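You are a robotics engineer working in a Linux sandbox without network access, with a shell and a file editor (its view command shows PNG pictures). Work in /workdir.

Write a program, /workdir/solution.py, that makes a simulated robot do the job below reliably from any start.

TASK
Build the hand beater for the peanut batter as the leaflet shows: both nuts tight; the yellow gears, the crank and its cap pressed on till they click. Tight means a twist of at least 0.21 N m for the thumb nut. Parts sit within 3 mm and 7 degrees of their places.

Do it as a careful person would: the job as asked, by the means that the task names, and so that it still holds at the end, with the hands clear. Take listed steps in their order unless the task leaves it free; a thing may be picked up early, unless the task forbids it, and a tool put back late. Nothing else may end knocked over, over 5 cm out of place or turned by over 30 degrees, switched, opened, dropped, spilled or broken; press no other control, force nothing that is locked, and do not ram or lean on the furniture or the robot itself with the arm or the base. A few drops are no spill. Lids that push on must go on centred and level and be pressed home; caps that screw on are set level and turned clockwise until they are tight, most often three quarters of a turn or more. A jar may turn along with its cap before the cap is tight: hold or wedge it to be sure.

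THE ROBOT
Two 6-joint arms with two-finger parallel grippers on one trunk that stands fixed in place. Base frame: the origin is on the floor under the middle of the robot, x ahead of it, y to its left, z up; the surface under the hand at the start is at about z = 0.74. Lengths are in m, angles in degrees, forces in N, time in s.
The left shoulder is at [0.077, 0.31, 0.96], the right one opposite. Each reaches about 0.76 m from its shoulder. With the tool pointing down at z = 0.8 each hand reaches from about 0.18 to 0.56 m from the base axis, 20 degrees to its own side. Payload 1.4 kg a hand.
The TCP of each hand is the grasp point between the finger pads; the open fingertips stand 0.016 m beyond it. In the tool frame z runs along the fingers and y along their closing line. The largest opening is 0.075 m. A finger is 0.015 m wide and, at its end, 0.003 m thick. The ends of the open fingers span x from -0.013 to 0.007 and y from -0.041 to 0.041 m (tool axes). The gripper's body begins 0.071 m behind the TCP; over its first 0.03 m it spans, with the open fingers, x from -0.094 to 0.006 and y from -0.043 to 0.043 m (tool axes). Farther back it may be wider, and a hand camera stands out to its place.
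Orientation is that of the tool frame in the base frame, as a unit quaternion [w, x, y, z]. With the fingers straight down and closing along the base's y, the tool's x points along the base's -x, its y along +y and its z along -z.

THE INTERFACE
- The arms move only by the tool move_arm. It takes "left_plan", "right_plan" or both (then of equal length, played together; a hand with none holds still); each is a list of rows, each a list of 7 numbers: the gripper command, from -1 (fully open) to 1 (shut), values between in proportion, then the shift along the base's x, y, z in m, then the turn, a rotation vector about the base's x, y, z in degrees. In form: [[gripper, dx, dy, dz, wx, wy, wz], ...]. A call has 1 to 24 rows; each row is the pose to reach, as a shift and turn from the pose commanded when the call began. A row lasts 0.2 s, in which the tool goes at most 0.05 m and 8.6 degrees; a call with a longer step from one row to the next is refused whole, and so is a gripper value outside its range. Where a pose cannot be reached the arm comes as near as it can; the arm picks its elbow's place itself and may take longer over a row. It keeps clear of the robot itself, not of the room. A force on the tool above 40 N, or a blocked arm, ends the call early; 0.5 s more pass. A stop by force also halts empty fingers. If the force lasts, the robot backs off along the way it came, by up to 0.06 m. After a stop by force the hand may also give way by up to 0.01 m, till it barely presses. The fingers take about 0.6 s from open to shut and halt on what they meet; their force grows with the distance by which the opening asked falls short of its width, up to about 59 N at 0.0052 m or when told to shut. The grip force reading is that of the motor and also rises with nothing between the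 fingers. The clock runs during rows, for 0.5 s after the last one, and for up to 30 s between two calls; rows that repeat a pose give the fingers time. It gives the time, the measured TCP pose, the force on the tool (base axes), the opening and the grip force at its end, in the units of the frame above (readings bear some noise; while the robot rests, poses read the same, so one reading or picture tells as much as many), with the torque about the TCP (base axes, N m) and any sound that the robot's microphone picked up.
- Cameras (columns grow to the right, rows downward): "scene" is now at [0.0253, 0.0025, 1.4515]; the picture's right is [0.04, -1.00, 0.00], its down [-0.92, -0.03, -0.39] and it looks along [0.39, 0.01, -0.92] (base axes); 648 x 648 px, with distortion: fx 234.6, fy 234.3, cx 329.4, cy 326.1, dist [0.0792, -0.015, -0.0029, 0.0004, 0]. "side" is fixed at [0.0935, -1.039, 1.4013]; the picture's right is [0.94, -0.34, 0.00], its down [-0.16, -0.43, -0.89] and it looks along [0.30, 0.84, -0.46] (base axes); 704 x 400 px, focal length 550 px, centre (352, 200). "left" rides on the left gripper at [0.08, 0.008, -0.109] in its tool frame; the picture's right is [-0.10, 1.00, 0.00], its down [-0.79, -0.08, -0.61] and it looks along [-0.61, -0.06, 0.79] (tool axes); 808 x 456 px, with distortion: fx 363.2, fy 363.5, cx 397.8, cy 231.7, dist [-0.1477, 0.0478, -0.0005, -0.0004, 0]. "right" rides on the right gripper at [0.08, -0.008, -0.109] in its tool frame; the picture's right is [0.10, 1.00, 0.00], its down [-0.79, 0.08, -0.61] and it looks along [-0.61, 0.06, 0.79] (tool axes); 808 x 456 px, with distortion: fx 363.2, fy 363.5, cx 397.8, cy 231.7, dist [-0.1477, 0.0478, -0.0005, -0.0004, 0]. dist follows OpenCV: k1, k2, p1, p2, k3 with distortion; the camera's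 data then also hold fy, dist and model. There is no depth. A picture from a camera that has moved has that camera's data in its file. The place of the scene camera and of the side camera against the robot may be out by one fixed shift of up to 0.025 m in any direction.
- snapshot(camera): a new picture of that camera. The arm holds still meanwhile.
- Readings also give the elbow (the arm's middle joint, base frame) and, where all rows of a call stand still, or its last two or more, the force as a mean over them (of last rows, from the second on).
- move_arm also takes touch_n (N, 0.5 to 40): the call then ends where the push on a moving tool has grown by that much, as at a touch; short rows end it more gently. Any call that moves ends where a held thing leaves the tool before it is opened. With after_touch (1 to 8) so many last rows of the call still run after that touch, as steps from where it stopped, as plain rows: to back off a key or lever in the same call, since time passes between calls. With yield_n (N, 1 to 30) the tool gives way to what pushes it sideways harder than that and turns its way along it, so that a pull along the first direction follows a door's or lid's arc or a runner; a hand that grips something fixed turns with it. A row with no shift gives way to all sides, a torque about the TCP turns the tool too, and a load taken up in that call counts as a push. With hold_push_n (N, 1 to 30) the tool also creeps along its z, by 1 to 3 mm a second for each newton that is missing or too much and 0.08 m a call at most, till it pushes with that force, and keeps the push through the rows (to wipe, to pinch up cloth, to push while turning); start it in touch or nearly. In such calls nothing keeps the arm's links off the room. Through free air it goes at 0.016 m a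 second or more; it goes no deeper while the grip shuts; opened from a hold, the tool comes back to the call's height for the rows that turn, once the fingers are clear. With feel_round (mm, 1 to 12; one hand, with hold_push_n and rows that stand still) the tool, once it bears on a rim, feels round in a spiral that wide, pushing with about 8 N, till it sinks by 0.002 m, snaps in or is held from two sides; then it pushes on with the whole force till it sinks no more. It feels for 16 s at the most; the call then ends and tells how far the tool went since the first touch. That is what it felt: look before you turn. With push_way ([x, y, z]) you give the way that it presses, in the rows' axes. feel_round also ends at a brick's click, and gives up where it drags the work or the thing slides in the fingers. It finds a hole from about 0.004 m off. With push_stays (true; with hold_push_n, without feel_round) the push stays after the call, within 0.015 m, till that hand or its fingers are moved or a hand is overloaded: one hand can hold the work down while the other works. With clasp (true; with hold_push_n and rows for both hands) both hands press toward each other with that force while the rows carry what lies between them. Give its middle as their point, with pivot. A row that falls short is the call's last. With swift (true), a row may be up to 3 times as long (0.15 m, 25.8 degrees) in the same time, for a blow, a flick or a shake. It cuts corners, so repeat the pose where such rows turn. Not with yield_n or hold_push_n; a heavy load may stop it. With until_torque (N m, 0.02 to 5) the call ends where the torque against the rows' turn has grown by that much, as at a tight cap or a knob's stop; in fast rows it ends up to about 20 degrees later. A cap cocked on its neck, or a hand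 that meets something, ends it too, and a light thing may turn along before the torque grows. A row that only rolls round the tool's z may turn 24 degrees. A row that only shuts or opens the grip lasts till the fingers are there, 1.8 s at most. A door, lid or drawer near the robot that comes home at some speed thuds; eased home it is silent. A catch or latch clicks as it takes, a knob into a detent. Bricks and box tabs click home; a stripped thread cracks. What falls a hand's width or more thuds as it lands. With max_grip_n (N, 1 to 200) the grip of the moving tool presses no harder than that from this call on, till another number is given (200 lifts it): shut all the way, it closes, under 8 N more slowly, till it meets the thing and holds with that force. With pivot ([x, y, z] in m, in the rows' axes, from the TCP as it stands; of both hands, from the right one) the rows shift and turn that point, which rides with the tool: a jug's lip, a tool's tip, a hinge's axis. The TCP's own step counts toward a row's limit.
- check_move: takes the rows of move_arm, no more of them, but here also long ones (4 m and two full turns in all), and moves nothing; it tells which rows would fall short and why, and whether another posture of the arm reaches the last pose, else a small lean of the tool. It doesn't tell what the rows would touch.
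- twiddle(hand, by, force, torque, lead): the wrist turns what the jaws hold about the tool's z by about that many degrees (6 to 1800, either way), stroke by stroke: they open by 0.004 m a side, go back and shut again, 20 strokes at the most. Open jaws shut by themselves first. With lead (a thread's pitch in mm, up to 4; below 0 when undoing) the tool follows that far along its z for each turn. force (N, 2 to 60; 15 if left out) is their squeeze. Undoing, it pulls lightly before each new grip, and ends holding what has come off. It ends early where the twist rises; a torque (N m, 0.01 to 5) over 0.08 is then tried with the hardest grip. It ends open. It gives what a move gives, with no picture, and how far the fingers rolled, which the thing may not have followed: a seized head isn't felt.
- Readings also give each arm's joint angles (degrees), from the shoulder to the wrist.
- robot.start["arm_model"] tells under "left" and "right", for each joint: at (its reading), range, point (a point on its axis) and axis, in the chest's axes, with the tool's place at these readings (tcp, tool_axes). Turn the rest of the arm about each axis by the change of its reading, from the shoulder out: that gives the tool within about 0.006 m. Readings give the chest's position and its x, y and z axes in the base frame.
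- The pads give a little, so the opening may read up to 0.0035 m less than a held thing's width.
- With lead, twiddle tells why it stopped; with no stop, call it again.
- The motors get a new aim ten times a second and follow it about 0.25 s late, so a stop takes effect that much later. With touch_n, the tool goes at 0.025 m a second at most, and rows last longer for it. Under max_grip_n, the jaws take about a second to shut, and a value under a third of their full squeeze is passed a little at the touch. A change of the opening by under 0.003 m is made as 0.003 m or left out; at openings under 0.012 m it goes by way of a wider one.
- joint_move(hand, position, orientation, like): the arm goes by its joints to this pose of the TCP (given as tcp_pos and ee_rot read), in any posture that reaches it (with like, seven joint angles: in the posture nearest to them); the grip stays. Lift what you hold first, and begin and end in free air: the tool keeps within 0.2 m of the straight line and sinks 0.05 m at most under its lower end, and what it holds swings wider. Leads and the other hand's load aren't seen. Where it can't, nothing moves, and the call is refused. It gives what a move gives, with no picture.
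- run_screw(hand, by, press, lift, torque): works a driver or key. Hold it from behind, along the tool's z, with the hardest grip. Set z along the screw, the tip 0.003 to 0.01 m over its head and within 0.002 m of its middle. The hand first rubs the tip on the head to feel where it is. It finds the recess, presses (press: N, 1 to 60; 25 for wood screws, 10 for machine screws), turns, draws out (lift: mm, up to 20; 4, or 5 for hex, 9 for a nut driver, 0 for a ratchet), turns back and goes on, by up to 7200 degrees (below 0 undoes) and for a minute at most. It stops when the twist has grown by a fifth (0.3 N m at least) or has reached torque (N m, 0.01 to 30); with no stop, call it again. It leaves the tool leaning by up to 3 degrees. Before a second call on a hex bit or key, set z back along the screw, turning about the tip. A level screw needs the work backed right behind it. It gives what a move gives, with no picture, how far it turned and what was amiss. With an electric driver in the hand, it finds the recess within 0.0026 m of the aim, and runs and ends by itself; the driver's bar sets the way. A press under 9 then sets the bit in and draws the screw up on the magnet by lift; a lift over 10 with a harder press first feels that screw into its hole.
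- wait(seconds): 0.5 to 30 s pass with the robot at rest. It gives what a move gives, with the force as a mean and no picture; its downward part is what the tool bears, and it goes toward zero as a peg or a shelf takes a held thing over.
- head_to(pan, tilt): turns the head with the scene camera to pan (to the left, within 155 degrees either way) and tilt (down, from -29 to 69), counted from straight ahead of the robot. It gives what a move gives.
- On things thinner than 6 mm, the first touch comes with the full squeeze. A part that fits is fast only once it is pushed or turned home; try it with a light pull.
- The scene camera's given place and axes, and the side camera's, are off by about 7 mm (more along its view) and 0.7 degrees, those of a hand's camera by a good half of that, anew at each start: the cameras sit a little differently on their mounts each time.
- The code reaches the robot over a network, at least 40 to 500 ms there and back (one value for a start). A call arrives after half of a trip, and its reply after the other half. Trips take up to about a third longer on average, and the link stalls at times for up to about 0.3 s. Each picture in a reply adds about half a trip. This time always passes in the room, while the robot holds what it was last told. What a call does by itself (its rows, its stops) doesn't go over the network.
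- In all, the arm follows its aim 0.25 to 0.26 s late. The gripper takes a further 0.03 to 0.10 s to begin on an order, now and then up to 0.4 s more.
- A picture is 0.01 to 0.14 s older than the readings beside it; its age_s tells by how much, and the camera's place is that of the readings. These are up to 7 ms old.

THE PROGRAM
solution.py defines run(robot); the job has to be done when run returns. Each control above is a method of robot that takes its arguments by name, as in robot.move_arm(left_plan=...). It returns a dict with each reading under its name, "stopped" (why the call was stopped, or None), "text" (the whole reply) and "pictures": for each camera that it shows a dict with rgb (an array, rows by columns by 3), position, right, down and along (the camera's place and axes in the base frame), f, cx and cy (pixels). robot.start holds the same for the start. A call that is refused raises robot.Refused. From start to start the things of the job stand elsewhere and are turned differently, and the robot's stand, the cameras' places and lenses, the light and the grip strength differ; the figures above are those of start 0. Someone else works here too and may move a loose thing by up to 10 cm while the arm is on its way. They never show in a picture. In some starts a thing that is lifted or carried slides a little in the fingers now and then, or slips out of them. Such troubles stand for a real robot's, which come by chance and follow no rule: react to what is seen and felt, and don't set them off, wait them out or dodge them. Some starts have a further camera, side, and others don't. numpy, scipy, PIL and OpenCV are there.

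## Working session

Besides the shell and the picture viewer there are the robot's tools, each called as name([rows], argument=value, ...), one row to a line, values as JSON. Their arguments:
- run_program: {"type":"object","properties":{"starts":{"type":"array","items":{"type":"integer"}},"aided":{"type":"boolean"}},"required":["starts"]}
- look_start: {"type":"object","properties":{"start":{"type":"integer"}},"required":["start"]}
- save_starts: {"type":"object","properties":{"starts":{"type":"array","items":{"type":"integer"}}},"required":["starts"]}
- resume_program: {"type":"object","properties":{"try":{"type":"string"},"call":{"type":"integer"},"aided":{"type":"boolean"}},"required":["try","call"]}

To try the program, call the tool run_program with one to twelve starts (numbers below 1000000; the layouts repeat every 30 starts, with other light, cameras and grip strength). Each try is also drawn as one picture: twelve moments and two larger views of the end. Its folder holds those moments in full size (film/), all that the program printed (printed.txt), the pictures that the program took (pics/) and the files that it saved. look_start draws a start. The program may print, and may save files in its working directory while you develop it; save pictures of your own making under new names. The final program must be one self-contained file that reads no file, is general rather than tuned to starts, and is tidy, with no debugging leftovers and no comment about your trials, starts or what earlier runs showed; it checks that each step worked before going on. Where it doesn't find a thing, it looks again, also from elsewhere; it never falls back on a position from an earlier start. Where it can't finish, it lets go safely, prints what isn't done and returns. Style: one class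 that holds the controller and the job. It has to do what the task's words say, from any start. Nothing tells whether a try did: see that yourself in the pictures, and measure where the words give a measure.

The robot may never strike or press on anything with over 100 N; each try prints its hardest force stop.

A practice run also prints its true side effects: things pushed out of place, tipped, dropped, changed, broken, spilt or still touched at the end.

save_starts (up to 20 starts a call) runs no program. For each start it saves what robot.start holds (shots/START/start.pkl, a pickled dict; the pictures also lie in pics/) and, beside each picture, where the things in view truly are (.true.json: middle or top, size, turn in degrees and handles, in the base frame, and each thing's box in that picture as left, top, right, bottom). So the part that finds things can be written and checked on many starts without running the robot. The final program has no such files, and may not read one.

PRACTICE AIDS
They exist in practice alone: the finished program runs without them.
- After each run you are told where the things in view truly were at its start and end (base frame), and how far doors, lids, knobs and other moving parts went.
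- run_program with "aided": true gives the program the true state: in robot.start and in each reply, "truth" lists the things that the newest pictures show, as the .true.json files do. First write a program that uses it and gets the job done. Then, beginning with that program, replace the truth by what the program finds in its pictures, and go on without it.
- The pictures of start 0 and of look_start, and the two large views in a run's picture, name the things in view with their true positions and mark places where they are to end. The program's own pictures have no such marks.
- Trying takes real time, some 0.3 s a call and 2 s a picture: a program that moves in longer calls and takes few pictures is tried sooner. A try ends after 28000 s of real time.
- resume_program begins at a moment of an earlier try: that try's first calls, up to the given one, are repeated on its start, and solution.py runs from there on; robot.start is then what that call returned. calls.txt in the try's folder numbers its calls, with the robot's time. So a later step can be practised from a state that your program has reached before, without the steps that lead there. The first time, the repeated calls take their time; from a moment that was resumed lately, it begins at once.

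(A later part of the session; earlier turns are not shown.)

```bash
cd /workdir; cat src/a_math.py src/b_solids.py src/c_vision.py src/e_arm.py
```

```text
from functools import cache, partial
from itertools import cycle, product
from types import SimpleNamespace as Rec

import cv2
import numpy as np
from scipy.linalg import block_diag
from scipy.spatial import ConvexHull
from scipy.spatial.distance import cdist
from scipy.spatial.transform import Rotation

MM, DEG = 1e-3, np.pi / 180
UP = np.array([0.0, 0.0, 1.0])
RED, YELLOW, BLUE, BLACK, GRIPPER, WOOD, WHITE, TEAL, METAL, VAGUE, ANY = range(11)
norm = np.linalg.norm
inv = np.linalg.inv


# ---------------------------------------------------------------- poses (4 x 4 matrices)

def rot(vector):
    return cv2.Rodrigues(np.array(vector, float))[0]


def rotvec(matrix):
    return Rotation.from_matrix(matrix[:3, :3]).as_rotvec()


def pose(place=(0, 0, 0), turn=None):
    matrix = np.eye(4)
    matrix[:3, 3] = place
    if turn is not None:
        matrix[:3, :3] = turn
    return matrix


def level(place, yaw=0.0):
    return pose(place, rot(UP * yaw))


def yaw_of(matrix):
    return np.arctan2(matrix[1, 0] - matrix[0, 1], matrix[0, 0] + matrix[1, 1])


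def tilt_of(matrix):
    return np.arccos(np.clip(matrix[2, 2], -1, 1))


def toppled(matrix):
    return tilt_of(matrix) > 55 * DEG


def upright(matrix):
    return level(matrix[:3, 3], yaw_of(matrix))


def wrap(angle, period=2 * np.pi):
    return (angle + period / 2) % period - period / 2


def snapped(angle, phase, period):
    """The angle nearest to this one among phase plus any number of periods."""
    return angle + wrap(phase - angle, period) if period else angle


def apply(matrix, points):
    return np.asarray(points) @ matrix[:3, :3].T + matrix[:3, 3]


def shifted(matrix, shift):
    return pose(matrix[:3, 3] + shift, matrix[:3, :3])


def nudged(matrix, step):
    """The pose shifted by step[:3] and turned about its own origin by step[3:]."""
    return pose(matrix[:3, 3] + step[:3], rot(step[3:]) @ matrix[:3, :3])


def gap(goal, matrix):
    """The step that nudges a pose to the goal."""
    return np.r_[goal[:3, 3] - matrix[:3, 3], rotvec(goal[:3, :3] @ matrix[:3, :3].T)]


def between(poses, shift, turn):
    """The way from the first pose through the others, in steps no longer than these."""
    path = []
    for last, goal in zip(poses, poses[1:]):
        step = gap(goal, last)
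        count = int(max(norm(step[:3]) / shift, norm(step[3:]) / turn)) + 1
        path += [nudged(last, step * (k + 1) / count) for k in range(count)]
    return path


def tool_pose(place, heading, lean, roll=0.0):
    """Fingers down, then leant so that they point forward along the heading."""
    return pose(place, rot(UP * heading) @ rot([roll, 0, 0]) @ rot([0, np.pi - lean, 0]))


def heading_of(tool):
    return np.arctan2(-tool[0, 1], tool[1, 1])


def lever(arm):
    """Carries a twist over to a point that lies this far from where it was given."""
    carry = np.eye(6)
    carry[:3, 3:] = np.cross(np.eye(3), arm).T
    return carry


def spread(millimetres, degrees):
    return np.r_[np.broadcast_to(millimetres, 3) * MM, np.broadcast_to(degrees, 3) * DEG]


# ---------------------------------------------------------------- convex solids (drawn in mm)

def lathe(profile, x=0.0, y=0.0, sides=32):
    angle = np.arange(sides) * 2 * np.pi / sides
    return np.vstack([np.c_[x + r * np.cos(angle), y + r * np.sin(angle), np.full(sides, z)]
                      for r, z in profile])


def rod(radius, low, high, x=0.0, y=0.0, sides=32):
    return lathe([(radius, low), (radius, high)], x, y, sides)


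def prism(corners, low, high):
    return np.array([(x, y, z) for z in (low, high) for x, y in corners], float)


def box(x0, x1, y0, y1, low, high):
    return prism([(x0, y0), (x1, y0), (x1, y1), (x0, y1)], low, high)


def slab(half_x, half_y, high, radius):
    """A box on the origin with all its edges rounded."""
    ball = lathe([(radius * np.cos(a), radius * np.sin(a)) for a in np.radians([0, 30, 60, 89])], sides=12)
    corner = ball[np.all(ball[:, :2] > -1e-6, 1)] + np.array([half_x, half_y, high / 2]) - radius
    return np.vstack([corner * sign for sign in box(-1, 1, -1, 1, -1, 1)]) + UP * high / 2


def around(points, count):
    return [points @ rot(UP * 2 * np.pi * k / count).T for k in range(count)]


def teeth(count, flank, low, high):
    return around(prism([(r, side * w) for r, w in flank for side in (-1, 1)], low, high), count)


def solid(paint, points, *holes):
    """The hull of the points less the holes, with its planes and points strewn along its edges."""
    points = np.asarray(points, float) * MM
    hull = ConvexHull(points)
    face = np.repeat(np.arange(len(hull.simplices)), 3)
    other = hull.neighbors.ravel()
    ends = np.stack([np.roll(hull.simplices, k, axis=1).ravel() for k in (1, 2)], 1)
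    bend = np.sum(hull.equations[face, :3] * hull.equations[other, :3], 1)
    real = np.flatnonzero((face < other) & (bend < 0.99999))
    centre = (points.min(0) + points.max(0)) / 2
    radius = norm(points - centre, axis=1).max()
    span = points[ends[:, 1]] - points[ends[:, 0]]
    counts = np.ceil(norm(span[real], axis=1) / np.clip(radius / 30, MM, 4 * MM)).astype(int)
    edge, count = np.repeat(real, counts), np.repeat(counts, counts)
    share = (np.arange(len(edge)) - np.repeat(np.cumsum(counts) - counts, counts) + 0.5) / count
    distinct = np.unique(np.round(hull.equations, 5) + 0.0, axis=0, return_index=True)[1]
    return Rec(paint=paint, corners=points, centre=centre, radius=radius, planes=hull.equations[distinct],
               ends=ends[edge], share=share,  # DEV
               spots=points[ends[edge, 0]] + share[:, None] * span[edge], runs=span[edge] / count[:, None],
               sides=np.stack([hull.equations[face[edge]], hull.equations[other[edge]]]),
               crease=bend[edge] < 0.55, lot=np.arange(len(edge)) * 0.618034 % 1,
               holes=[solid(paint, hole) for hole in holes])


def passage(piece, eye, rays):
    """Where rays enter and leave a hull, and through which of its planes."""
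    rate = rays @ piece.planes[:, :3].T
    rate[rate == 0] = 1e-12
    reach = -(piece.planes[:, :3] @ eye + piece.planes[:, 3]) / rate
    into, out = np.where(rate < 0, reach, -np.inf), np.where(rate > 0, reach, np.inf)
    first, last, rows = into.argmax(1), out.argmin(1), np.arange(len(rays))
    return into[rows, first], out[rows, last], first, last


def cast(placed, eye, rays):
    """What unit rays from the eye meet first among (solids, pose) pairs."""
    hit = Rec(depth=np.full(len(rays), 9.0), owner=np.full(len(rays), -1),
              paint=np.full(len(rays), ANY), normal=np.zeros((len(rays), 3)))
    for number, (pieces, matrix) in enumerate(placed):
        origin, ways = apply(inv(matrix), eye), rays @ matrix[:3, :3]
        for piece in pieces:
            toward = piece.centre - origin
            clear = toward @ toward - piece.radius ** 2
            near = np.flatnonzero(ways @ toward > (np.sqrt(clear) if clear > 0 else -9))
            if not len(near):
                continue
            enter, leave, plane, _ = passage(piece, origin, ways[near])
            met = (enter < leave) & (enter > 0) & (enter < hit.depth[near])
            near, enter, leave, normal = near[met], enter[met], leave[met], piece.planes[plane[met], :3]
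            for hole in piece.holes if len(near) else ():
                begin, end, _, plane = passage(hole, origin, ways[near])
                inside = (begin < enter + 1e-6) & (end > enter)
                enter[inside], normal[inside] = end[inside], -hole.planes[plane[inside], :3]
            met = (enter < leave - 1e-6) & (enter < hit.depth[near])
            near = near[met]
            hit.depth[near], hit.owner[near], hit.paint[near] = enter[met], number, piece.paint
            hit.normal[near] = normal[met] @ matrix[:3, :3].T
    return hit


def clearance(ones, others, most=0.03):
    """About the least distance between two lists of (solids, pose) pairs."""
    ones, others = ([(piece, matrix) for pieces, matrix in placed for piece in pieces]
                    for placed in (ones, others))
    a, b = (np.array([[*apply(matrix, piece.centre), piece.radius] for piece, matrix in placed])
            for placed in (ones, others))
    apart = norm(a[:, None, :3] - b[:, :3], axis=2) - a[:, None, 3] - b[:, 3]
    for i, j in sorted(np.argwhere(apart < most).tolist(), key=lambda pair: apart[tuple(pair)]):
        for (piece, matrix), (other, there) in ((ones[i], others[j]), (others[j], ones[i])):
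            if apart[i, j] < most:
                points = apply(inv(there) @ matrix, piece.spots)
                points = points[norm(points - other.centre, axis=1) < other.radius + most]
                most = (points @ other.planes[:, :3].T + other.planes[:, 3]).max(1).min(initial=most)
    return most


# ---------------------------------------------------------------- pictures

def project(view, camera, points):
    local = (points - camera[:3, 3]) @ camera[:3, :3]
    x, y = (local[..., k] / np.maximum(local[..., 2], 1e-3) for k in (0, 1))
    k1, k2, p1, p2, k3 = view.dist
    r2 = np.minimum(x * x + y * y, 3.0)
    gain = 1 + r2 * (k1 + r2 * (k2 + r2 * k3))
    bent = np.stack([x * gain + 2 * p1 * x * y + p2 * (r2 + 2 * x * x),
                     y * gain + 2 * p2 * x * y + p1 * (r2 + 2 * y * y)], -1)
    return np.where(local[..., 2:] > 0.02, bent * view.lens.diagonal()[:2] + view.lens[:2, 2], -1e3)


def rays_through(view, camera, pixels):
    flat = cv2.undistortPointsIter(np.array(pixels, float).reshape(-1, 1, 2), view.lens, view.dist,
                                   None, None, (cv2.TERM_CRITERIA_COUNT, 20, 0))[:, 0]
    rays = np.c_[flat, np.ones(len(flat))] @ camera[:3, :3].T
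    return rays / norm(rays, axis=1, keepdims=True)


def inside(view, pixels, margin):
    return np.all((pixels > margin) & (pixels < view.size - 1 - margin), -1)


def sample(image, pixels):
    return cv2.remap(image, pixels.astype(np.float32), None, cv2.INTER_LINEAR,
                     borderMode=cv2.BORDER_REPLICATE)


def ramp(value, zero, one):
    return np.clip((value - zero) / (one - zero), 0, 1)


def likeness(rgb):
    """For each paint, from 0 to 1, how well each colour suits it."""
    r, g, b = (rgb[..., k].astype(np.float32) + 6 for k in range(3))
    top = np.maximum(np.maximum(r, g), b)
    vivid = 1 - np.minimum(np.minimum(r, g), b) / top
    warm = ramp(g / r, 0.56, 0.66) * ramp(g / r, 1.02, 0.94)
    suits = {RED: ramp(g / r, 0.68, 0.54) * ramp(b / g, 0.5, 0.68),
             YELLOW: warm * ramp(b / g, 0.58, 0.44),
             BLUE: ramp(r / b, 0.72, 0.55) * ramp(g / b, 0.92, 0.8),
             BLACK: ramp(top, 135, 100) * ramp(vivid, 0.5, 0.3),
             WHITE: ramp(top, 90, 130) * ramp(vivid, 0.36, 0.24),
             WOOD: warm * ramp(b / g, 0.36, 0.5) * ramp(b / g, 0.95, 0.85) * ramp(top, 45, 75),
             TEAL: ramp(g / r, 1.02, 1.1) * ramp(g / b, 0.8, 0.9)}
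    suits[GRIPPER] = suits[BLACK]
    return np.stack([suits.get(paint, np.ones_like(r)) for paint in range(ANY + 1)])


def make_view(picture):
    rgb = np.asarray(picture["rgb"])
    lens = np.array([[picture["f"], 0, picture["cx"]],
                     [0, picture.get("fy", picture["f"]), picture["cy"]], [0, 0, 1]])
    lens[:2, 2] -= 0.5
    u, _, vt = np.linalg.svd(np.array([picture["right"], picture["down"], picture["along"]]).T)
    smooth = cv2.GaussianBlur(rgb.astype(np.float32), (0, 0), 0.6)
    return Rec(rgb=rgb, smooth=smooth, lens=lens, dist=np.array(picture.get("dist", np.zeros(5)), float),
               told=pose(picture["position"], u @ vt), size=np.array(rgb.shape[1::-1]))


def outline(view, camera, placed, wanted, beside=1.5):
    """Points on those edges of the wanted things that should show in the view."""
    eye, found = camera[:3, 3], []
    tags = []  # DEV
    for number in wanted:
        pieces, matrix = placed[number]
        origin = np.r_[apply(inv(matrix), eye), 1]
        for piece in pieces:
            if piece.paint == VAGUE:
                continue
            for part in [piece] + piece.holes:
                a, b = part.sides @ origin > 0
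                shows = (a != b) | (a & part.crease) if part is piece else part.crease
                found.append(np.c_[apply(matrix, part.spots[shows]), part.runs[shows] @ matrix[:3, :3].T,
                                   part.lot[shows], np.full(shows.sum(), number)])
                tags.append(getattr(part, "base", 0) + np.flatnonzero(shows))  # DEV
    found = np.vstack(found)
    pixel = project(view, camera, found[:, :3])
    along = project(view, camera, found[:, :3] + found[:, 3:6]) - pixel
    length = norm(along, axis=1)
    keep = inside(view, pixel, 4) & (found[:, 6] * 3 < length)
    point, owner, pixel, along = found[keep, :3], found[keep, 7].astype(int), pixel[keep], along[keep]
    across = along[:, ::-1] * [1, -1] / length[keep, None]
    slope = np.stack([np.sum((project(view, camera, point + 1e-5 * axis) - pixel) * across, 1) / 1e-5
                      for axis in np.eye(3)], 1)
    aside = beside * slope / np.sum(slope ** 2, 1, keepdims=True)
    rays = np.vstack([point - aside, point + aside, point]) - eye
    distance = norm(rays, axis=1)
    hit = cast(placed, eye, rays / distance[:, None])
    before, paint = (distance - hit.depth).reshape(3, -1), hit.paint.reshape(3, -1)[:2]
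    normal, foreign = hit.normal.reshape(3, -1, 3), hit.owner.reshape(3, -1) != owner
    marked = (paint[0] != paint[1]) | (np.sum(normal[0] * normal[1], 1) < 0.7) & (paint[0] != WOOD)
    marked &= ~np.all((paint == GRIPPER) | (paint == VAGUE), 0)
    shows = marked & (before[2] < 0.4 * MM) & ~np.any(foreign & (before > 6 * MM), 0)
    return Rec(point=point[shows], owner=owner[shows], pixel=pixel[shows], across=across[shows],
               tag=np.concatenate(tags)[keep][shows],  # DEV
               slope=slope[shows], aside=aside[shows], paint=paint[:, shows])


def find_edges(view, line, reach, count=4):
    """Adds to an outline the best picture edges across each point: their offsets and merits."""
    steps = np.arange(-reach - 3.0, reach + 4.0)
    along = line.across[:, None, ::-1] * [1, -1]
    pixels = line.pixel[:, None] + steps[:, None] * line.across[:, None]
    one, middle, two = (sample(view.smooth, pixels + side * along) for side in (-1, 0, 1))
    colour = (one + middle + two) / 3
    tones = np.array([[0.33, 0.34, 0.33], [0.6, -0.6, 0], [0.3, 0.3, -0.6]], np.float32).T
    change = norm((colour[:, 3:-1] - colour[:, 1:-3]) @ tones, axis=2)
    askew = norm((two - one)[:, 3:-3] @ tones, axis=2)
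    lower, peak, upper = change[:, :-2], change[:, 1:-1], change[:, 2:]
    suits, rows = likeness(colour), np.arange(len(colour))
    merit = peak ** 2 / (peak ** 2 + 3 * askew ** 2 + 30) * peak / (peak + 15) * (peak > lower) * (peak >= upper)
    for paint, own, far in ((line.paint[0], np.s_[:, 1:-5], np.s_[:, 5:-1]),
                            (line.paint[1], np.s_[:, 5:-1], np.s_[:, 1:-5])):
        suit = suits[paint, rows]
        ends = ((line.paint[0] != line.paint[1]) & (paint <= WOOD))[:, None]
        merit = merit * (0.25 + 0.75 * suit[own]) * (1 - 0.6 * ends * suit[far])
    best = rows[:, None], np.argsort(-merit, 1)[:, :count]
    fine = (upper - lower)[best] / np.maximum(2 * (2 * peak - lower - upper)[best], 1e-6)
    line.offset, line.merit = steps[3:-3][best[1]] + np.clip(fine, -0.5, 0.5), merit[best]
    return line


def match(line, moved, blur):
    """The offset that each outline point asks for, once moved so far, and the trust in it."""
    odds = line.merit * np.exp(-0.5 * ((line.offset - moved[:, None]) / np.reshape(blur, (-1, 1))) ** 2)
    total = odds.sum(1) * ((line.paint[0] != line.paint[1]) | (blur < 1.1))
    sharp = odds ** 2 + 1e-30
    return np.sum(sharp * line.offset, 1) / sharp.sum(1), total / (total + 0.15)


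def covered(view, camera, placed):
    """The mask of the pixels that show these solids."""
    pixels = np.mgrid[1:view.size[0]:3, 1:view.size[1]:3].T
    owner = cast(placed, camera[:3, 3], rays_through(view, camera, pixels)).owner.reshape(pixels.shape[:2])
    return cv2.resize(np.uint8(owner >= 0), view.size) > 0


def stencil(placed, there, margin):
    """Pairs of points to either side of a shape's edges as seen from the origin, and their paints."""
    zoom = 5 * norm(there[:3, 3]) / margin
    view = Rec(size=np.array([2000, 2000]), dist=np.zeros(5), lens=np.array([[zoom, 0, 1000], [0, zoom, 1000]]))
    gaze = pose(turn=rot([0, np.arctan2(there[0, 3], there[2, 3]), 0]))
    line = outline(view, gaze, [(pieces, there @ matrix) for pieces, matrix in placed], range(len(placed)), 5)
    chosen = np.flatnonzero((line.paint[0] != line.paint[1]) & (line.paint.min(0) < VAGUE))
    chosen = chosen[(np.arange(64) * 0.618034 % 1 * len(chosen)).astype(int)]
    return np.stack([line.point - line.aside, line.point + line.aside])[:, chosen], line.paint[:, chosen]


def search(view, camera, placed, height, period, known):
    """Level poses on the table where a shape suits the picture beside the known things, with scores."""
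    eye, found = camera[:3, 3], []
    size = max(norm(apply(matrix, piece.corners)[:, :2], axis=1).max()
               for pieces, matrix in placed for piece in pieces)
    step = max(size / 25, 2.5 * MM, 2 * (eye[2] - height) / view.lens[0, 0])
    suits = likeness(view.smooth)
    ground = suits[[WOOD, TEAL]].max(0)
    suits[METAL] = (1 - suits[:BLACK].max(0)) * (1 - 0.6 * ground)
    suits[:VAGUE] *= ~covered(view, camera, known)
    suits[VAGUE:] = 0.6 + 0.4 * ground
    for ring in np.arange(0.05, 0.7, 0.1):
        farther, bearings = np.mgrid[-0.05:0.05:step, 0:2 * np.pi:step / (ring + 0.05)].reshape(2, -1)

        def spot(points, chosen):
            flat = (points[..., 0] + farther[chosen] + 1j * points[..., 1]) * np.exp(1j * bearings[chosen])
            return np.stack(np.broadcast_arrays(flat.real, flat.imag, points[..., 2]), -1) + eye

        foot = np.array([ring, 0, height - eye[2]])
        feet = spot(foot, np.s_[:])
        usable = np.flatnonzero(np.all((feet[:, :2] > WORK_AREA[0]) & (feet[:, :2] < WORK_AREA[1]), 1)
                                & inside(view, project(view, camera, feet), 4))
        for turn in np.linspace(0, period, int(period * size / step / 2) + 1, endpoint=False)[:len(usable)]:
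            points, paints = stencil(placed, level(foot, turn), step)
            left, total = usable, np.zeros(len(usable))
            for first, last, least in ((0, 6, 0.12), (6, 20, 0.2), (20, 64, 0.25)):
                pixels = project(view, camera, spot(points[:, None, first:last], left[:, None]))
                column, row = np.moveaxis(np.clip(pixels + 0.5, 0, view.size - 1).astype(int), -1, 0)
                paint = paints[:, None, first:last]
                fitting = suits[paint, row, column] * (1 - (paint <= BLACK) * suits[paint, row[::-1], column[::-1]])
                contrast = norm(np.subtract(*view.smooth[row, column]), axis=-1)
                total = total + np.sum(fitting.prod(0) * ramp(contrast, 10, 45), 1)
                left, total = left[total > least * last], total[total > least * last]
            found += [(total[k] / 64, feet[left[k]], turn + bearings[left[k]]) for k in np.argsort(-total)[:50]]
    best = []
    for score, foot, yaw in sorted(found, key=lambda entry: -entry[0]):
        if len(best) < 4 and all(norm(foot - other[:3, 3]) > max(size / 2, 15 * MM) for _, other in best):
            best.append((score, level(foot, snapped(-np.pi / 2, yaw, period))))
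    return best


# ---------------------------------------------------------------- an arm's kinematics

JOINTS = [0, 1, 3, 4, 5, 6]
STIFFNESS = np.array([77.0, 77, 72, 10, 9, 9])
STRETCHED = 22 * DEG
DOWN = -np.eye(6)[2]
MOUNTS = {"left": pose([0.0801, 0.0079, -0.109], rot(np.radians([-28.41, -31.39, 91.77]))),
          "right": pose([0.0801, -0.0079, -0.1085], rot(np.radians([-30.55, -27.74, 81.1])))}


def arm_model(start, name):
    model, chest = start["arm_model"][name], np.array(start["chest position"])
    axes = np.array(model["axis"])[JOINTS]
    u, _, vt = np.linalg.svd(np.array(model["tool_axes"]).T)
    return Rec(at=np.radians(model["at"])[JOINTS], limits=np.radians(model["range"])[JOINTS].T,
               points=np.array(model["point"])[JOINTS] + chest, axes=axes / norm(axes, axis=1)[:, None],
               tool=pose(model["tcp"] + chest, u @ vt))


def bearing(hand, place):
    """The heading from a hand's shoulder to a place."""
    return np.arctan2(*(place[:2, 3] - hand.arm.points[0, :2])[::-1])


def forward(arm, joints):
    """The tool's pose, its Jacobian and a point on each joint's axis."""
    link, axes, points = np.eye(4), [], []
    for axis, point, angle in zip(arm.axes, arm.points, joints - arm.at):
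        axes.append(link[:3, :3] @ axis)
        points.append(apply(link, point))
        turn = rot(axis * angle)
        link = link @ pose(point - turn @ point, turn)
    tool, axes, points = link @ arm.tool, np.array(axes), np.array(points)
    return tool, np.c_[np.cross(axes, tool[:3, 3] - points), axes].T, points


def inverse(arm, goal):
    """The joint angles for a pose, and how far they stay from their limits (-1 if out of reach)."""
    joints = np.radians([0, 30, 80, 40, 90, 0])
    weight = np.array([1, 1, 1, 0.2, 0.2, 0.2])
    for _ in range(30):
        tool, jacobian, _ = forward(arm, joints)
        miss, jacobian = gap(goal, tool) * weight, jacobian * weight[:, None]
        if norm(miss) < 1e-4:
            return joints, min(*joints - arm.limits[0], *arm.limits[1] - joints, (joints[2] - STRETCHED) / 3)
        step = np.linalg.solve(jacobian.T @ jacobian + 1e-5 * np.eye(6), jacobian.T @ miss)
        before, joints = joints, np.clip(joints + step * min(1, 0.5 / np.abs(step).max()), *arm.limits)
        if norm(joints - before) < 1e-5:
            break
    return joints, -1.0


ARM_DOUBT = np.r_[np.array([0.7, 0.7, 0.8, 3.5, 1.8, 1.8]) * DEG, np.array([0.05, 0.07, 0.25, 0.4]) * DEG,
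                  [1 * MM] * 3, [0.4 * DEG] * 3, 14 * MM, 4 * MM, 4 * MM, [0.6 * DEG] * 3]
ARM_ERRORS = np.r_[np.zeros(6), np.array([0.08, 0.13, 0.6, 1.2]) * DEG, np.zeros(12)]
BACKLASH = 0.12 * DEG
PLAY = np.r_[0.07 * DEG, [0.5 * MM] * 3, [0.13 * DEG] * 3]


def error_basis(arm, joints):
    """How the true tool strays from the read one with each joint's offset and sag, with the seats
    of the tool and the shoulder, and with the play in the first joint and in all the rest."""
    tool, jacobian, points = forward(arm, joints)
    weights = [((points[1] + points[2]) / 2, 11.8), ((points[2] + points[3]) / 2, 9.8), (points[4], 4.4),
               (points[5], 3.9), (apply(tool, [-0.044, 0, -0.09]), 6.9)]
    load = [sum(jacobian[3:, k] @ np.cross(centre - points[k], -UP * weight)
                for centre, weight in weights[k - 1:]) for k in range(1, 5)]
    return np.c_[jacobian, jacobian[:, 1:5] * load, block_diag(tool[:3, :3], tool[:3, :3]),
                 lever(tool[:3, 3] - points[0]), jacobian[:, 0], np.eye(6)]


def skeleton(arm, tool):
    """Points along an arm, from the shoulder to the fingers and on to the camera."""
    knots = np.vstack([forward(arm, inverse(arm, tool)[0])[2][1:],
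                       apply(tool, [[-0.044, 0, -0.08], [-0.01, 0, -0.02], [0.06, 0, -0.12]])])
    return np.vstack(np.linspace(knots[:-1], knots[1:], 8))
```

```bash
cd /workdir; cat dev/exp_drop.py; cat dev/st.py; cat dev/sub.py; cat dev/dr.sh; cat dev/r3.py
```

```text
from harness import *
def main(B,kinds=None):
    s=int(os.getcwd().split('start')[-1]); rng=np.random.default_rng(s); todo=list(kinds or FALLEN); pick=B.pick
    def dropping(self,hand,thing,grip,width):
        pick(hand,thing,grip,width)
        if thing.kind in todo and not toppled(B.place(thing)):
            todo.remove(thing.kind)
            for _ in range(200):
                a=rng.uniform(0,6.28); big={'sleeve':20,'whisk':25,'bridge':45}.get(thing.kind,80)
                ax=np.array([np.cos(a),np.sin(a),0]) if thing.kind not in('bridge','crank') else B.place(thing)[:3,0]*rng.choice([-1,1])
                P=nudged(B.place(thing),np.r_[rng.normal(0,.012,2)-[.03*(thing.kind=='whisk'),0],rng.uniform(.03,.06),ax*rng.uniform(.6,1)*big*DEG]); G=B.carrying(thing,P)
                if B.ease(hand,G,0,.075,B.obstacles(thing))>.9 and tilt_of(G)>115*DEG: break
            B.move(hand,shifted(B.place(hand),UP*.03),G,pace=.7); B.set_grip(hand,.075); B.take_reading(B.robot.wait(seconds=1.5)); B.move(hand,shifted(G,UP*.08)); B.set_grip(hand,0); print('== DROP',thing.kind); B.patience=18
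            B.check_hold(hand,thing)
    BeaterBuilder.pick=dropping
    B.build() if B.robot.n==0 else B.work()
    for kind in list(todo):      # job stuck: try the other kinds without mounting them
        th=B.find(kind); watch=BeaterBuilder.watch; B.attempt(partial(B.mount,kind,th.spec.seats[0]))
        for _ in range(4):
            B.attempt(B.free_hands); B.survey()
            if th in B.things and not toppled(B.place(th)): print('== STANDS',kind,B.truth(th)); break
            if th in B.things: B.attempt(lambda:0,partial(B.turn_over,th))
        B.attempt(B.free_hands)
from harness import *
import io,re
@cache
def rl(run): return readlog(run)
def state_at(run,n):
    L=rl(run); a,b=run.split(':'); txt=open('/workdir/runs/%03d_start%s/out.txt'%(int(a),b)).read()
    c=max(int(x) for x in re.findall(r'== CK \S+ call (\d+)',txt) if int(x)<=n)
    out=sys.stdout; sys.stdout=io.StringIO(); B=restore(Rec(start=unpack(L[c][2]),truth=None)); sys.stdout=out; views={}
    for t in B.kit: t.pieces=kit_shapes()[t.kind] if t not in B.things else t.pieces
    for t in list(B.things):
        if t.parent in B.hands: B.things.remove(t); t.parent=None
    for i in range(c+1,n+1):
        name,kw,r=L[i]; B.robot.n=i
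        if r.get('truth'): B.robot.truth=r['truth']
        if name!='snapshot': B.take_reading(r)
        elif kw['camera']!='scene':
            k=kw['camera']; views[k]=B.view_from(getattr(B,k),unpack(r)['pictures'][k]); B.accept(B.fit(views[k],B.things+B.left.fingers+B.right.fingers))
    return B,views
def path(f): return f if '.' in f else f'/workdir/src/{f}.py'
def sub(f,a,b):
    s=open(path(f)).read()
    if s.count(a)!=1: print('MISS',f,s.count(a),a[:70]); return
    open(path(f),'w').write(s.replace(a,b))
grep -E "DROP|STANDS|Setback|forget|berth|held|down|confirm|Traceback|Error|built|Not done" /workdir/runs/$1/out.txt | awk '/DROP/{on=1} on{print} / down /&&!b{on=0} /berth/{b=1} / down /{b=0} !on&&/Setback|built|Not done/{print}' | grep -v "not in the fingers" | cut -c1-130 | sed -E 's/true-est //; s/yaw [^ ]* //'
# offline: planner on random fallen poses
from harness import *
import io
out=sys.stdout; rng=np.random.default_rng(int(sys.argv[1])); kinds=sys.argv[3:] or list(FALLEN)
def scene(s,kind):
    B=BeaterBuilder(Rec(start=pickle.load(open(f'/workdir/shots/{s}/start.pkl','rb')),truth=None))
    for t in lay.things(s):
        th=[x for x in B.kit if x.kind==KIND[t['name']] and x not in B.things][0]; B.anchor(th,None,truepose(t),U); B.things.append(th); th.support=1
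    B.things=[t for t in B.things if t.kind!='tray']
    for th,k,o in((B.kit[1],'bridge',(.02,-.033,-.008)),(B.kit[2],'bowl',(.005,.075,-.008))): B.anchor(th,None,B.place(B.find(k))@pose(o),U); B.things.append(th)
    for k,sp in PARTS.items():
        for seat in sp.seats:
            th=B.find(k); th.home=B.place(th)
            if k==kind: return B,th
            B.anchor(th,B.stand,B.place(B.stand)@seat,U)
if __name__=='__main__':
  for kind in kinds:
    for n in range(int(sys.argv[2])):
        s=rng.integers(30); B,th=scene(s,kind); lie=rng.choice(FALLEN[kind].lies)
        while True:
            P=level([*(th.home[:2,3]+rng.normal(0,.04,2)),TABLE+TRAY_FLOOR],rng.uniform(-3.14,3.14))@tipped(th.pieces,(lie,0,0))
            if B.over_tray(P) and clearance([(th.pieces,shifted(P,UP*.002))],B.obstacles(th),.002)>.001: break
        o=f'{kind} s{s} lie{lie/DEG:.0f} {P[:2,3]} foot{np.arctan2(-P[1,2],-P[0,2])/DEG:.0f}'; t0=time.time()
        for step in range(4):
            B.anchor(th,None,P,U); got=[]
            B.park=lambda *a:0; B.pick=lambda h,t,g,w: got.append((h,g(np.eye(4))))
            sys.stdout=io.StringIO() if not os.environ.get('V') else out
            try: B.turn_over(th)
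            except LookupError: o+=' NOGRASP'; break
            h,hold=got[0]; Q=B.berth(h,th,hold)
            d=lambda T:f'h{heading_of(T)/DEG:.0f} l{np.arcsin(-T[2,0])/DEG:.0f} r{np.arcsin(T[2,1])/DEG:.0f}'
            o+=f' | {d(P@hold)} e{B.ease(h,P@hold,.03,th.width+.016,B.obstacles()):.1f}'
            if Q is None: o+=' NOBERTH'; break
            o+=f' > {d(Q@hold)} t{tilt_of(Q)/DEG:.0f} e{B.ease(h,Q@hold,th.spec.lift,th.width+.01,B.obstacles(th)):.1f}'; P=Q
            if tilt_of(Q)<=FALLEN[kind].tips+.01: break
        print(o,f'{time.time()-t0:.0f}s',file=out,flush=True)
```

```bash
cd /workdir; cat dev/harness.py; cat dev/build.py
```

```text
from lib import *
import hashlib,traceback
def key(r): return hashlib.md5(repr((r['clock'],list(r['left_tcp_pos']),list(r['right_tcp_pos']))).encode()).hexdigest()[:12]
STD=('left_','right_','chest','head','truth','pictures','text','clock','arm_model')
class Proxy:
    def __init__(s,robot): s.r=robot; s.start=robot.start; s.Refused=robot.Refused; s.n=0; s.last=robot.start; s.lastn=0; s.truth=robot.start.get('truth'); s.f=open('log.pk','wb'); s.dump('start',{},robot.start); s.verbose=True; s.npic=0
    def dump(s,name,kw,r):
        r=dict(r); r['pictures']={k:{**p,'rgb':cv2.imencode('.png',np.asarray(p['rgb']),[cv2.IMWRITE_PNG_COMPRESSION,1])[1]} for k,p in (r.get('pictures') or {}).items()}
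        pickle.dump((name,kw,r),s.f); s.f.flush()
    def tell(s,h):
        if s.verbose: print(s.line[0],'lag['+' '.join(f'{x:.1f}' for x in gap(h.local,h.aim)/U)+']',*s.line[1:])
    def __getattr__(s,name):
        def call(**kw):
            s.n+=1; r=getattr(s.r,name)(**kw); s.dump(name,kw,r)
            if r.get('truth'): s.truth=r['truth']
            if name=='snapshot': s.npic+=1
            if 'left_tcp_pos' in r:
                s.last=r; s.lastn=s.n
                extra={k:v for k,v in r.items() if (not k.startswith(STD) or k.split('_',1)[-1] not in('tcp_pos','ee_rot','ft_force','ft_torque','opening','finger_force','elbow','joint angles') and k.startswith(STD[:2])) and 'joints allow' not in k and 'mean' not in k and not k.startswith('stopped ') and v is not None}
                for h in('left','right'):
                    if s.verbose and (h+'_plan' in kw or kw.get('hand')==h):
                        rows=kw.get(h+'_plan',[[0]*7]); o={k:v for k,v in kw.items() if 'plan' not in k and k not in('push_way','pivot')}
                        f=lambda v,n=1:' '.join(f'{x:.{n}f}' for x in v)
                        s.line=(f"   #{s.n} {h[0]} {len(rows)}r d[{f(np.array(rows[-1][1:])*[1e3,1e3,1e3,1,1,1])}] z{r[h+'_tcp_pos'][2]*1e3:.1f} F[{f(r[h+'_ft_force'],0)}] T[{f(r[h+'_ft_torque'],2)}] o{r[h+'_opening']*1e3:.1f}/{r[h+'_finger_force']:.0f}",o or '',extra or '')
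            return r
        return call
def readlog(run):
    f=open(glob.glob('/workdir/runs/%03d_%s/log.pk'%(int(str(run).split(':')[0]),'start'+str(run).split(':')[1] if ':' in str(run) else '*'))[0],'rb'); L=[]
    while True:
        try: L.append(pickle.load(f))
        except EOFError: return L
def unpack(r): return {**r,'pictures':{k:{**p,'rgb':cv2.imdecode(p['rgb'],1)} for k,p in r['pictures'].items()}}
def sig(r): return np.r_[r['clock']*10,np.array([*r['left_tcp_pos'],*r['right_tcp_pos']])*1e3]
def ckname(r,n): return '/workdir/ck/%d_'%n+'_'.join('%.1f'%x for x in sig(r))+'.pkl'
def checkpoint(B,tag):
    if not isinstance(B.robot,Proxy): return
    B.take_reading(B.robot.wait(seconds=0.5)); os.makedirs('/workdir/ck',exist_ok=True)
    if os.path.exists("/workdir/ck/on"): pickle.dump({k:v for k,v in B.__dict__.items() if k!='robot'},open(ckname(B.robot.last,B.robot.n),'wb'))
    print(f'== CK {tag} call {B.robot.n} clock {B.robot.last["clock"]} pics {B.robot.npic}',flush=True)
def adopt(robot,s=None):
    s=s or int(os.getcwd().split('start')[-1]); first=pickle.load(open(f'/workdir/shots/{s%30}/start.pkl','rb'))
    robot.start={**first,**robot.start}; B=BeaterBuilder(robot)
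    T=[t for t in lay.things(s%30) if KIND[t['name']] in LANDMARKS]+[t for t in robot.start['truth'] if KIND.get(t['name']) in PARTS]
    for t in T:
        th=[x for x in B.kit if x.kind==KIND[t['name']] and x not in B.things][0]; P=truepose(t); B.anchor(th,None,P,spread([.5,.5,.2],[.05,.05,.5])); B.things.append(th); th.support=.5
        for seat in th.spec.seats:
            d=gap(P,B.place(B.stand)@seat)
            if norm(d[:2])<.036 and abs(d[2])<.015:
                th.base,th.seat,th.fast=B.stand,seat@level((0,0,0),d[5]),th.spec.clicks; B.anchor(th,B.stand,B.target(th),spread(1,[.5,.5,2]))
                th.home=truepose([u for u in lay.things(s%30) if u['name']==t['name']][0])
    for h in B.hands: B.open_to(h,h.opening)
    return B
def restore(robot):
    if 'arm_model' in robot.start and robot.start['clock']<1: return BeaterBuilder(robot)
    far=lambda f:norm(np.array(os.path.basename(f)[:-4].split('_')[1:],float)-sig(robot.start))
    B=BeaterBuilder.__new__(BeaterBuilder); f=min(glob.glob('/workdir/ck/*_*.pkl'),key=far,default=None)
    if not f or far(f)>8: return adopt(robot)
    print('restored',f,sig(robot.start))
    B.__dict__=pickle.load(open(f,'rb')); B.robot=robot; [vars(h).setdefault('bias',np.zeros(6)) for h in B.hands]; robot.n=robot.lastn=int(os.path.basename(f).split('_')[0]); B.take_reading(robot.start)
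    B.shapes=kit_shapes()
    for t in B.things: t.pieces=B.shapes[t.kind]
    for h in B.hands: h.fingers[0].pieces,h.fingers[1].pieces,h.pieces=gripper_shapes(h.side)
    return B
def f1(v,n=1): return '['+' '.join(f'{x:.{n}f}' for x in v)+']'
def truth(B,th):
    P=B.place(th); C=np.vstack([p.corners for p in th.pieces]); c=apply(P,(C.min(0)+C.max(0))/2)
    T=[t for t in B.robot.truth or [] if KIND.get(t['name'])==th.kind]
    if not T: return ''
    t=min(T,key=lambda t:norm(t['centre']-c))
    return f"true-est {f1((t['centre']-c)*1e3)} yaw {t.get('yaw')}/{yaw_of(P)/DEG:.0f} tilt {t.get('tilt')} z {f1((np.array(t['foot_top_z'])-.74)*1e3,0)} "+str({k:v for k,v in t.items() if k not in('name','centre','size','yaw','tilt','foot_top_z','box')} or '')
def note(B,a,b):
    c=b if B.state is b.state else a
    if not hasattr(c,'view'): return
    view=c.view
    print(f'   #{B.robot.n} fit',view.camera.parent.name if view.camera.parent else 'scene',f'{a.share:.2f}/{b.share:.2f}'+' JOLT'*(c is b),' '.join(f'{w.kind[:3]}{x*100:.0f}' for w,x in zip(c.wanted,c.shares) if x==x and (w.parent is not None and w.kind!='finger' or w.kind=='stand' or x<.3)))
    view.line,view.trust=c.line,c.trust
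    os.makedirs('o',exist_ok=True); cv2.imwrite(f'o/{B.robot.n}.jpg',draw(view,2,view.camera.parent is not None)[:,:,::-1],[cv2.IMWRITE_JPEG_QUALITY,80])
def tried(B,th,f,score,view):
    x=B.state; B.state=f.state
    print('   tried',th.kind,view.camera.parent.name if view.camera.parent else 'scene',f'{score:.2f} {f.share:.2f}',f1(B.place(th)[:3,3]*1e3,0),B.truth(th)[:45],f'cpu{time.process_time():.0f}'); B.state=x
BeaterBuilder.tried=tried
BeaterBuilder.checkpoint=checkpoint; BeaterBuilder.truth=truth; BeaterBuilder.note=note
def run(robot):
    import exp
    out=sys.stdout; sys.stdout=open('out.txt','w',buffering=1)
    t=time.time(); B=restore(Proxy(robot))
    try: exp.main(B)
    except Exception: print(traceback.format_exc()); print(traceback.format_exc()[-700:],file=out)
    sys.stdout=out
    print('real',int(time.time()-t),'cpu',int(time.process_time()),'calls',B.robot.n,'pics',B.robot.npic)
def report(B,t,tag='off'):
    print(f'  >{B.robot.n}',tag,t.kind,f1(B.off_seat(t)/U if tag!='held' else B.state[t.slots]/U),B.truth(t) if B.robot.n!=B.robot.lastn else '')
BeaterBuilder.report=report
import glob,sys
src=''.join(open(f).read() for f in sorted(glob.glob('/workdir/src/*.py')))
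src=''.join(l for l in src.splitlines(True) if not l.rstrip().endswith('# DEV'))
head='''"""Builds the hand beater from its kit with two soft arms.

Every part is modelled as convex solids. Their outlines are fitted to the pictures of both hand cameras,
which tells where the parts are and how far the arms stray from their readings. One hand works while
the other one watches, and each step is checked by sight, sound or torque before the next begins.
"""
'''
out=head+src+'''

def run(robot):
    BeaterBuilder(robot).build()
'''
open(sys.argv[1] if len(sys.argv)>1 else '/workdir/solution.py','w').write(out)
print(len(out.splitlines()),'lines',len(out),'bytes, longest',max(map(len,out.splitlines())))
```

```bash
cd /workdir; bash dev/dr.sh 027_start63 | head -120; cat runs/026_start101/printed.txt | tail -8; wc -l runs/026_start101/calls.txt
```

```text
== DROP sleeve
  > forget sleeve [33.4 5.8 -146.2] tilt 0 z [8 74] 
  >70 confirm 0.58 [-2.9 -6.1 -0.2] tilt 0 z [8 74] 
  >72 confirm 0.58 [-3.1 -6.0 -0.2] tilt 0 z [8 74] 
  >75 confirm 0.63 [-3.2 -5.9 -0.2] tilt 0 z [8 74] 
  >78 held sleeve [-0.3 0.3 -0.6 -0.2 0.0 0.4] [-2.7 -6.0 -0.2] tilt 1 z [26 92] 
  >90 down sleeve [-0.5 0.8 -0.2 0.0 -0.5 0.1] 
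Setback: the sleeve is nowhere to be seen
Setback: the sleeve is nowhere to be seen
Setback: the sleeve is nowhere to be seen
Not done: fit a sleeve, fit a deck, fit a whisk, fit a whisk, fit a yellow gear, fit a yellow gear, fit a blue gear, fit a bridge,
== DROP whisk
  > forget whisk [12.2 -58.9 -191.6] tilt 0 z [12 98] 
  >234 confirm 0.69 [0.8 -11.5 -2.1] tilt 90 z [1 52] 
  >236 confirm 0.66 [1.0 -12.0 -1.4] tilt 90 z [0 52] 
Setback: the left hand does not get to its place
  >254 confirm 0.64 [2.6 -10.5 0.5] tilt 90 z [1 52] 
  >256 confirm 0.67 [1.8 -11.5 0.4] tilt 90 z [1 52] 
  >258 confirm 0.54 [1.5 -12.5 -0.8] tilt 90 z [2 50] 
  >266 held whisk [-2.3 -0.0 -0.0 0.1 0.4 -0.2] [2.4 -10.2 -1.5] tilt 88 z [79 129] 
   berth (array([0.56, 0.33, 0.82]), 0, 113)
  >281 down whisk [-0.4 -1.1 0.7 -0.1 0.0 -0.1] 
  > forget whisk [-1.1 -9.9 -0.9] tilt 0 z [12 98] 
== STANDS whisk [-2.1 -11.0 -0.6] tilt 0 z [12 98] 
  >295 confirm 0.64 [-6.3 -4.4 0.0] tilt 0 z [8 28] 
  >297 confirm 0.63 [-6.3 -4.7 -0.0] tilt 0 z [8 28] 
  >299 confirm 0.53 [-6.4 -4.8 -0.0] tilt 0 z [8 28] 
  >302 held yellow gear [2.0 0.1 -1.2 -0.2 1.3 0.0] [-6.8 -4.7 -0.7] tilt 1 z [29 50] 
== DROP yellow gear
  > forget yellow gear [-41.8 19.8 -136.8] tilt 180 z [8 28] 
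  >321 confirm 0.30 [-7.3 -3.8 -0.0] tilt 180 z [8 28] 
  >323 confirm 0.10 [-5.7 -4.7 -0.1] tilt 180 z [8 28] 
  > forget yellow gear [-5.7 -4.7 -0.1] tilt 180 z [8 28] 
Setback: the yellow gear is no longer where it was seen
  >334 confirm 0.28 [-7.5 -3.8 -0.1] tilt 180 z [8 28] 
  > forget yellow gear [-5.7 -4.6 -0.1] tilt 180 z [8 28] 
  >336 confirm 0.10 [-5.7 -4.6 -0.1] tilt 180 z [8 28] 
  > forget yellow gear [-5.7 -4.6 -0.1] tilt 180 z [8 28] 
Setback: the yellow gear is no longer where it was seen
  >345 confirm 0.32 [-7.5 -4.0 -0.8] tilt 180 z [8 28] 
  >347 confirm 0.24 [-7.5 -4.0 -0.7] tilt 180 z [8 28] 
  > forget yellow gear [-7.5 -4.0 -0.7] tilt 180 z [8 28] 
Setback: the yellow gear is no longer where it was seen
  >356 confirm 0.30 [-7.3 -4.0 -0.7] tilt 180 z [8 28] 
  > forget yellow gear [-5.6 -4.7 -0.6] tilt 180 z [8 28] 
  >358 confirm 0.10 [-5.6 -4.7 -0.6] tilt 180 z [8 28] 
  > forget yellow gear [-5.6 -4.7 -0.6] tilt 180 z [8 28] 
Setback: the yellow gear is no longer where it was seen
  >361 confirm 0.02 [-59.7 -21.0 -0.5] tilt 0 z [8 69] 
  > forget blue gear [-59.7 -21.0 -0.5] tilt 0 z [8 69] 
Setback: the blue gear is no longer where it was seen
== STANDS blue gear [-7.4 -5.1 -0.5] tilt 0 z [8 69] 
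  >369 confirm 0.78 [-9.3 -6.7 -0.2] tilt 0 z [8 46] 
  >371 confirm 0.77 [-9.3 -7.1 -0.2] tilt 0 z [8 46] 
  >374 confirm 0.70 [-9.2 -6.9 -0.2] tilt 0 z [8 46] 
  >377 held bridge [-1.0 0.5 -1.4 0.2 -0.2 -0.1] [-8.7 -6.8 -0.6] tilt 2 z [20 59] 
== DROP bridge
  > forget bridge [-8.6 -16.0 -129.6] tilt 85 z [5 36] 
  > forget bridge [-8.6 -6.6 -0.2] tilt 85 z [5 36] 
Setback: the fallen bridge lies out of reach
  > forget bridge [-8.3 -6.6 -0.2] tilt 85 z [5 36] 
Setback: the fallen bridge lies out of reach
  > forget bridge [-10.5 -7.8 1.2] tilt 85 z [5 36] 
Setback: the fallen bridge lies out of reach
  > forget bridge [-9.1 -6.6 0.2] tilt 85 z [5 36] 
Setback: the fallen bridge lies out of reach
  >414 confirm 0.62 [-10.0 -4.4 -0.4] tilt 0 z [8 22] 
  >416 confirm 0.64 [-10.1 -4.4 -0.4] tilt 0 z [8 22] 
  >418 confirm 0.62 [-10.0 -4.5 -0.4] tilt 0 z [8 22] 
  >421 held nut [-0.1 -0.0 0.0 -0.3 -0.1 -0.3] [-10.2 -4.4 -0.1] tilt 1 z [31 45] 
== DROP nut
  > forget nut [-5.0 -100.8 -157.3] tilt 0 z [8 22] 
  >454 confirm 0.55 [-9.1 -6.0 -0.1] tilt 0 z [8 46] 
  >456 confirm 0.54 [-9.2 -5.9 -0.2] tilt 0 z [8 46] 
  >458 confirm 0.52 [-9.2 -6.0 -0.2] tilt 0 z [8 46] 
  >461 held crank [0.6 0.2 -1.0 -0.0 -0.4 -0.4] [-8.5 -5.5 -0.5] tilt 1 z [25 64] 
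== DROP crank
  > forget crank [4.9 1.0 -73.8] tilt 90 z [6 29] 
  >481 confirm 0.51 [-9.8 -5.8 -0.5] tilt 90 z [6 29] 
  >483 confirm 0.58 [-9.9 -6.5 -0.4] tilt 90 z [6 29] 
  >485 confirm 0.49 [-10.0 -6.6 -0.6] tilt 85 z [4 33] 
  >488 held crank [-0.2 -0.0 0.8 -0.0 4.4 2.0] [-9.5 -6.7 -1.0] tilt 86 z [24 51] 
   berth (array([ 0.4 , -0.27,  0.75]), 0, 71)
  >500 down crank [-0.0 0.9 2.2 0.3 -0.1 -0.2] 
  > forget crank [-10.4 -5.6 0.6] tilt 0 z [8 46] 
== STANDS crank [-10.3 -6.0 -0.2] tilt 0 z [8 46] 
  >513 confirm 0.78 [-11.0 -5.7 -0.4] tilt 0 z [8 22] 
  >515 confirm 0.73 [-11.0 -5.6 -0.4] tilt 0 z [8 22] 
  >517 confirm 0.58 [-11.1 -5.7 -0.4] tilt 0 z [8 22] 
  >520 held cap [0.1 0.1 0.4 -0.3 0.2 0.1] [-10.6 -6.4 0.3] tilt 1 z [27 41] 
== DROP cap
  > forget cap [22.3 -6.2 -130.3] tilt 180 z [8 22] 
  >540 confirm 0.69 [-10.5 -6.5 -0.8] tilt 180 z [8 22] 
  >542 confirm 0.52 [-10.6 -6.6 -1.2] tilt 180 z [8 22] 
  >546 confirm 0.53 [-10.5 -6.5 -1.7] tilt 180 z [8 22] 
  >549 held cap [1.0 -0.2 -0.8 -0.4 1.1 -0.4] [-10.5 -5.7 -2.8] tilt 178 z [28 43] 
   berth False
Setback: the right hand does not get to its place
  >570 confirm 0.19 [125.5 -75.5 -254.5] tilt 90 z [4 33] 
  > forget cap [125.5 -75.5 -254.5] tilt 90 z [4 33] 
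Setback: the cap is no longer where it was seen
  >579 confirm 0.80 [-6.3 -6.9 -1.0] tilt 90 z [4 33] 
  >581 confirm 0.65 [-5.9 -6.9 -0.9] tilt 90 z [4 33] 
  >583 confirm 0.61 [-5.8 -7.1 -1.0] tilt 90 z [4 33] 
  >586 held cap [-0.2 0.1 2.1 -0.2 4.5 -0.1] [-7.6 -6.3 0.2] tilt 90 z [24 54] 
   berth (array([ 0.42, -0.31,  0.75]), 15, -100)
  >600 down cap [0.1 -0.3 5.1 0.6 0.0 -0.2] 
  >602 down cap [0.1 0.5 4.8 1.1 -0.2 -0.3] 
Setback: the crank is not in the fingers
Setback: the crank is nowhere to be seen
Setback: the crank is nowhere to be seen
Setback: the crank is nowhere to be seen
Not done: fit a crank, fit a cap
644 runs/026_start101/calls.txt
```

```bash
cd /workdir; for s in 107 116; do cat runs/026_start$s/printed.txt; head -3 runs/026_start$s/calls.txt | cut -c1-200; ls runs/026_start$s/pics | wc -l; done; ls runs/026_start107; ls runs/026_start107/pics | head -8; cat runs/026_start107/pics/$(ls runs/026_start107/pics | grep json | head -9 | tail -1)
```

```text
Setback: the whisk is no longer where it was seen
The beater is built.
1 2.6 s move_arm
2 5.3 s move_arm
3 5.7 s snapshot
362
Setback: the whisk is no longer where it was seen
The beater is built.
1 2.6 s move_arm
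2 5.0 s move_arm
3 5.1 s snapshot
400
calls.txt
film
film.png
pics
printed.txt
solution.py
000_left.json
000_left.png
000_right.json
000_right.png
000_scene.json
000_scene.png
000_side.json
000_side.png
{"position": [0.2483, 0.3163, 1.0443], "right": [0.42, 0.9062, 0.0497], "down": [0.3831, -0.2267, 0.8955], "along": [0.8227, -0.357, -0.4423], "f": 363.2, "cx": 397.8, "cy": 231.7, "fy": 363.5, "dist": [-0.1477, 0.0478, -0.0005, -0.0004, 0], "model": "radial", "age_s": 0.016}
```

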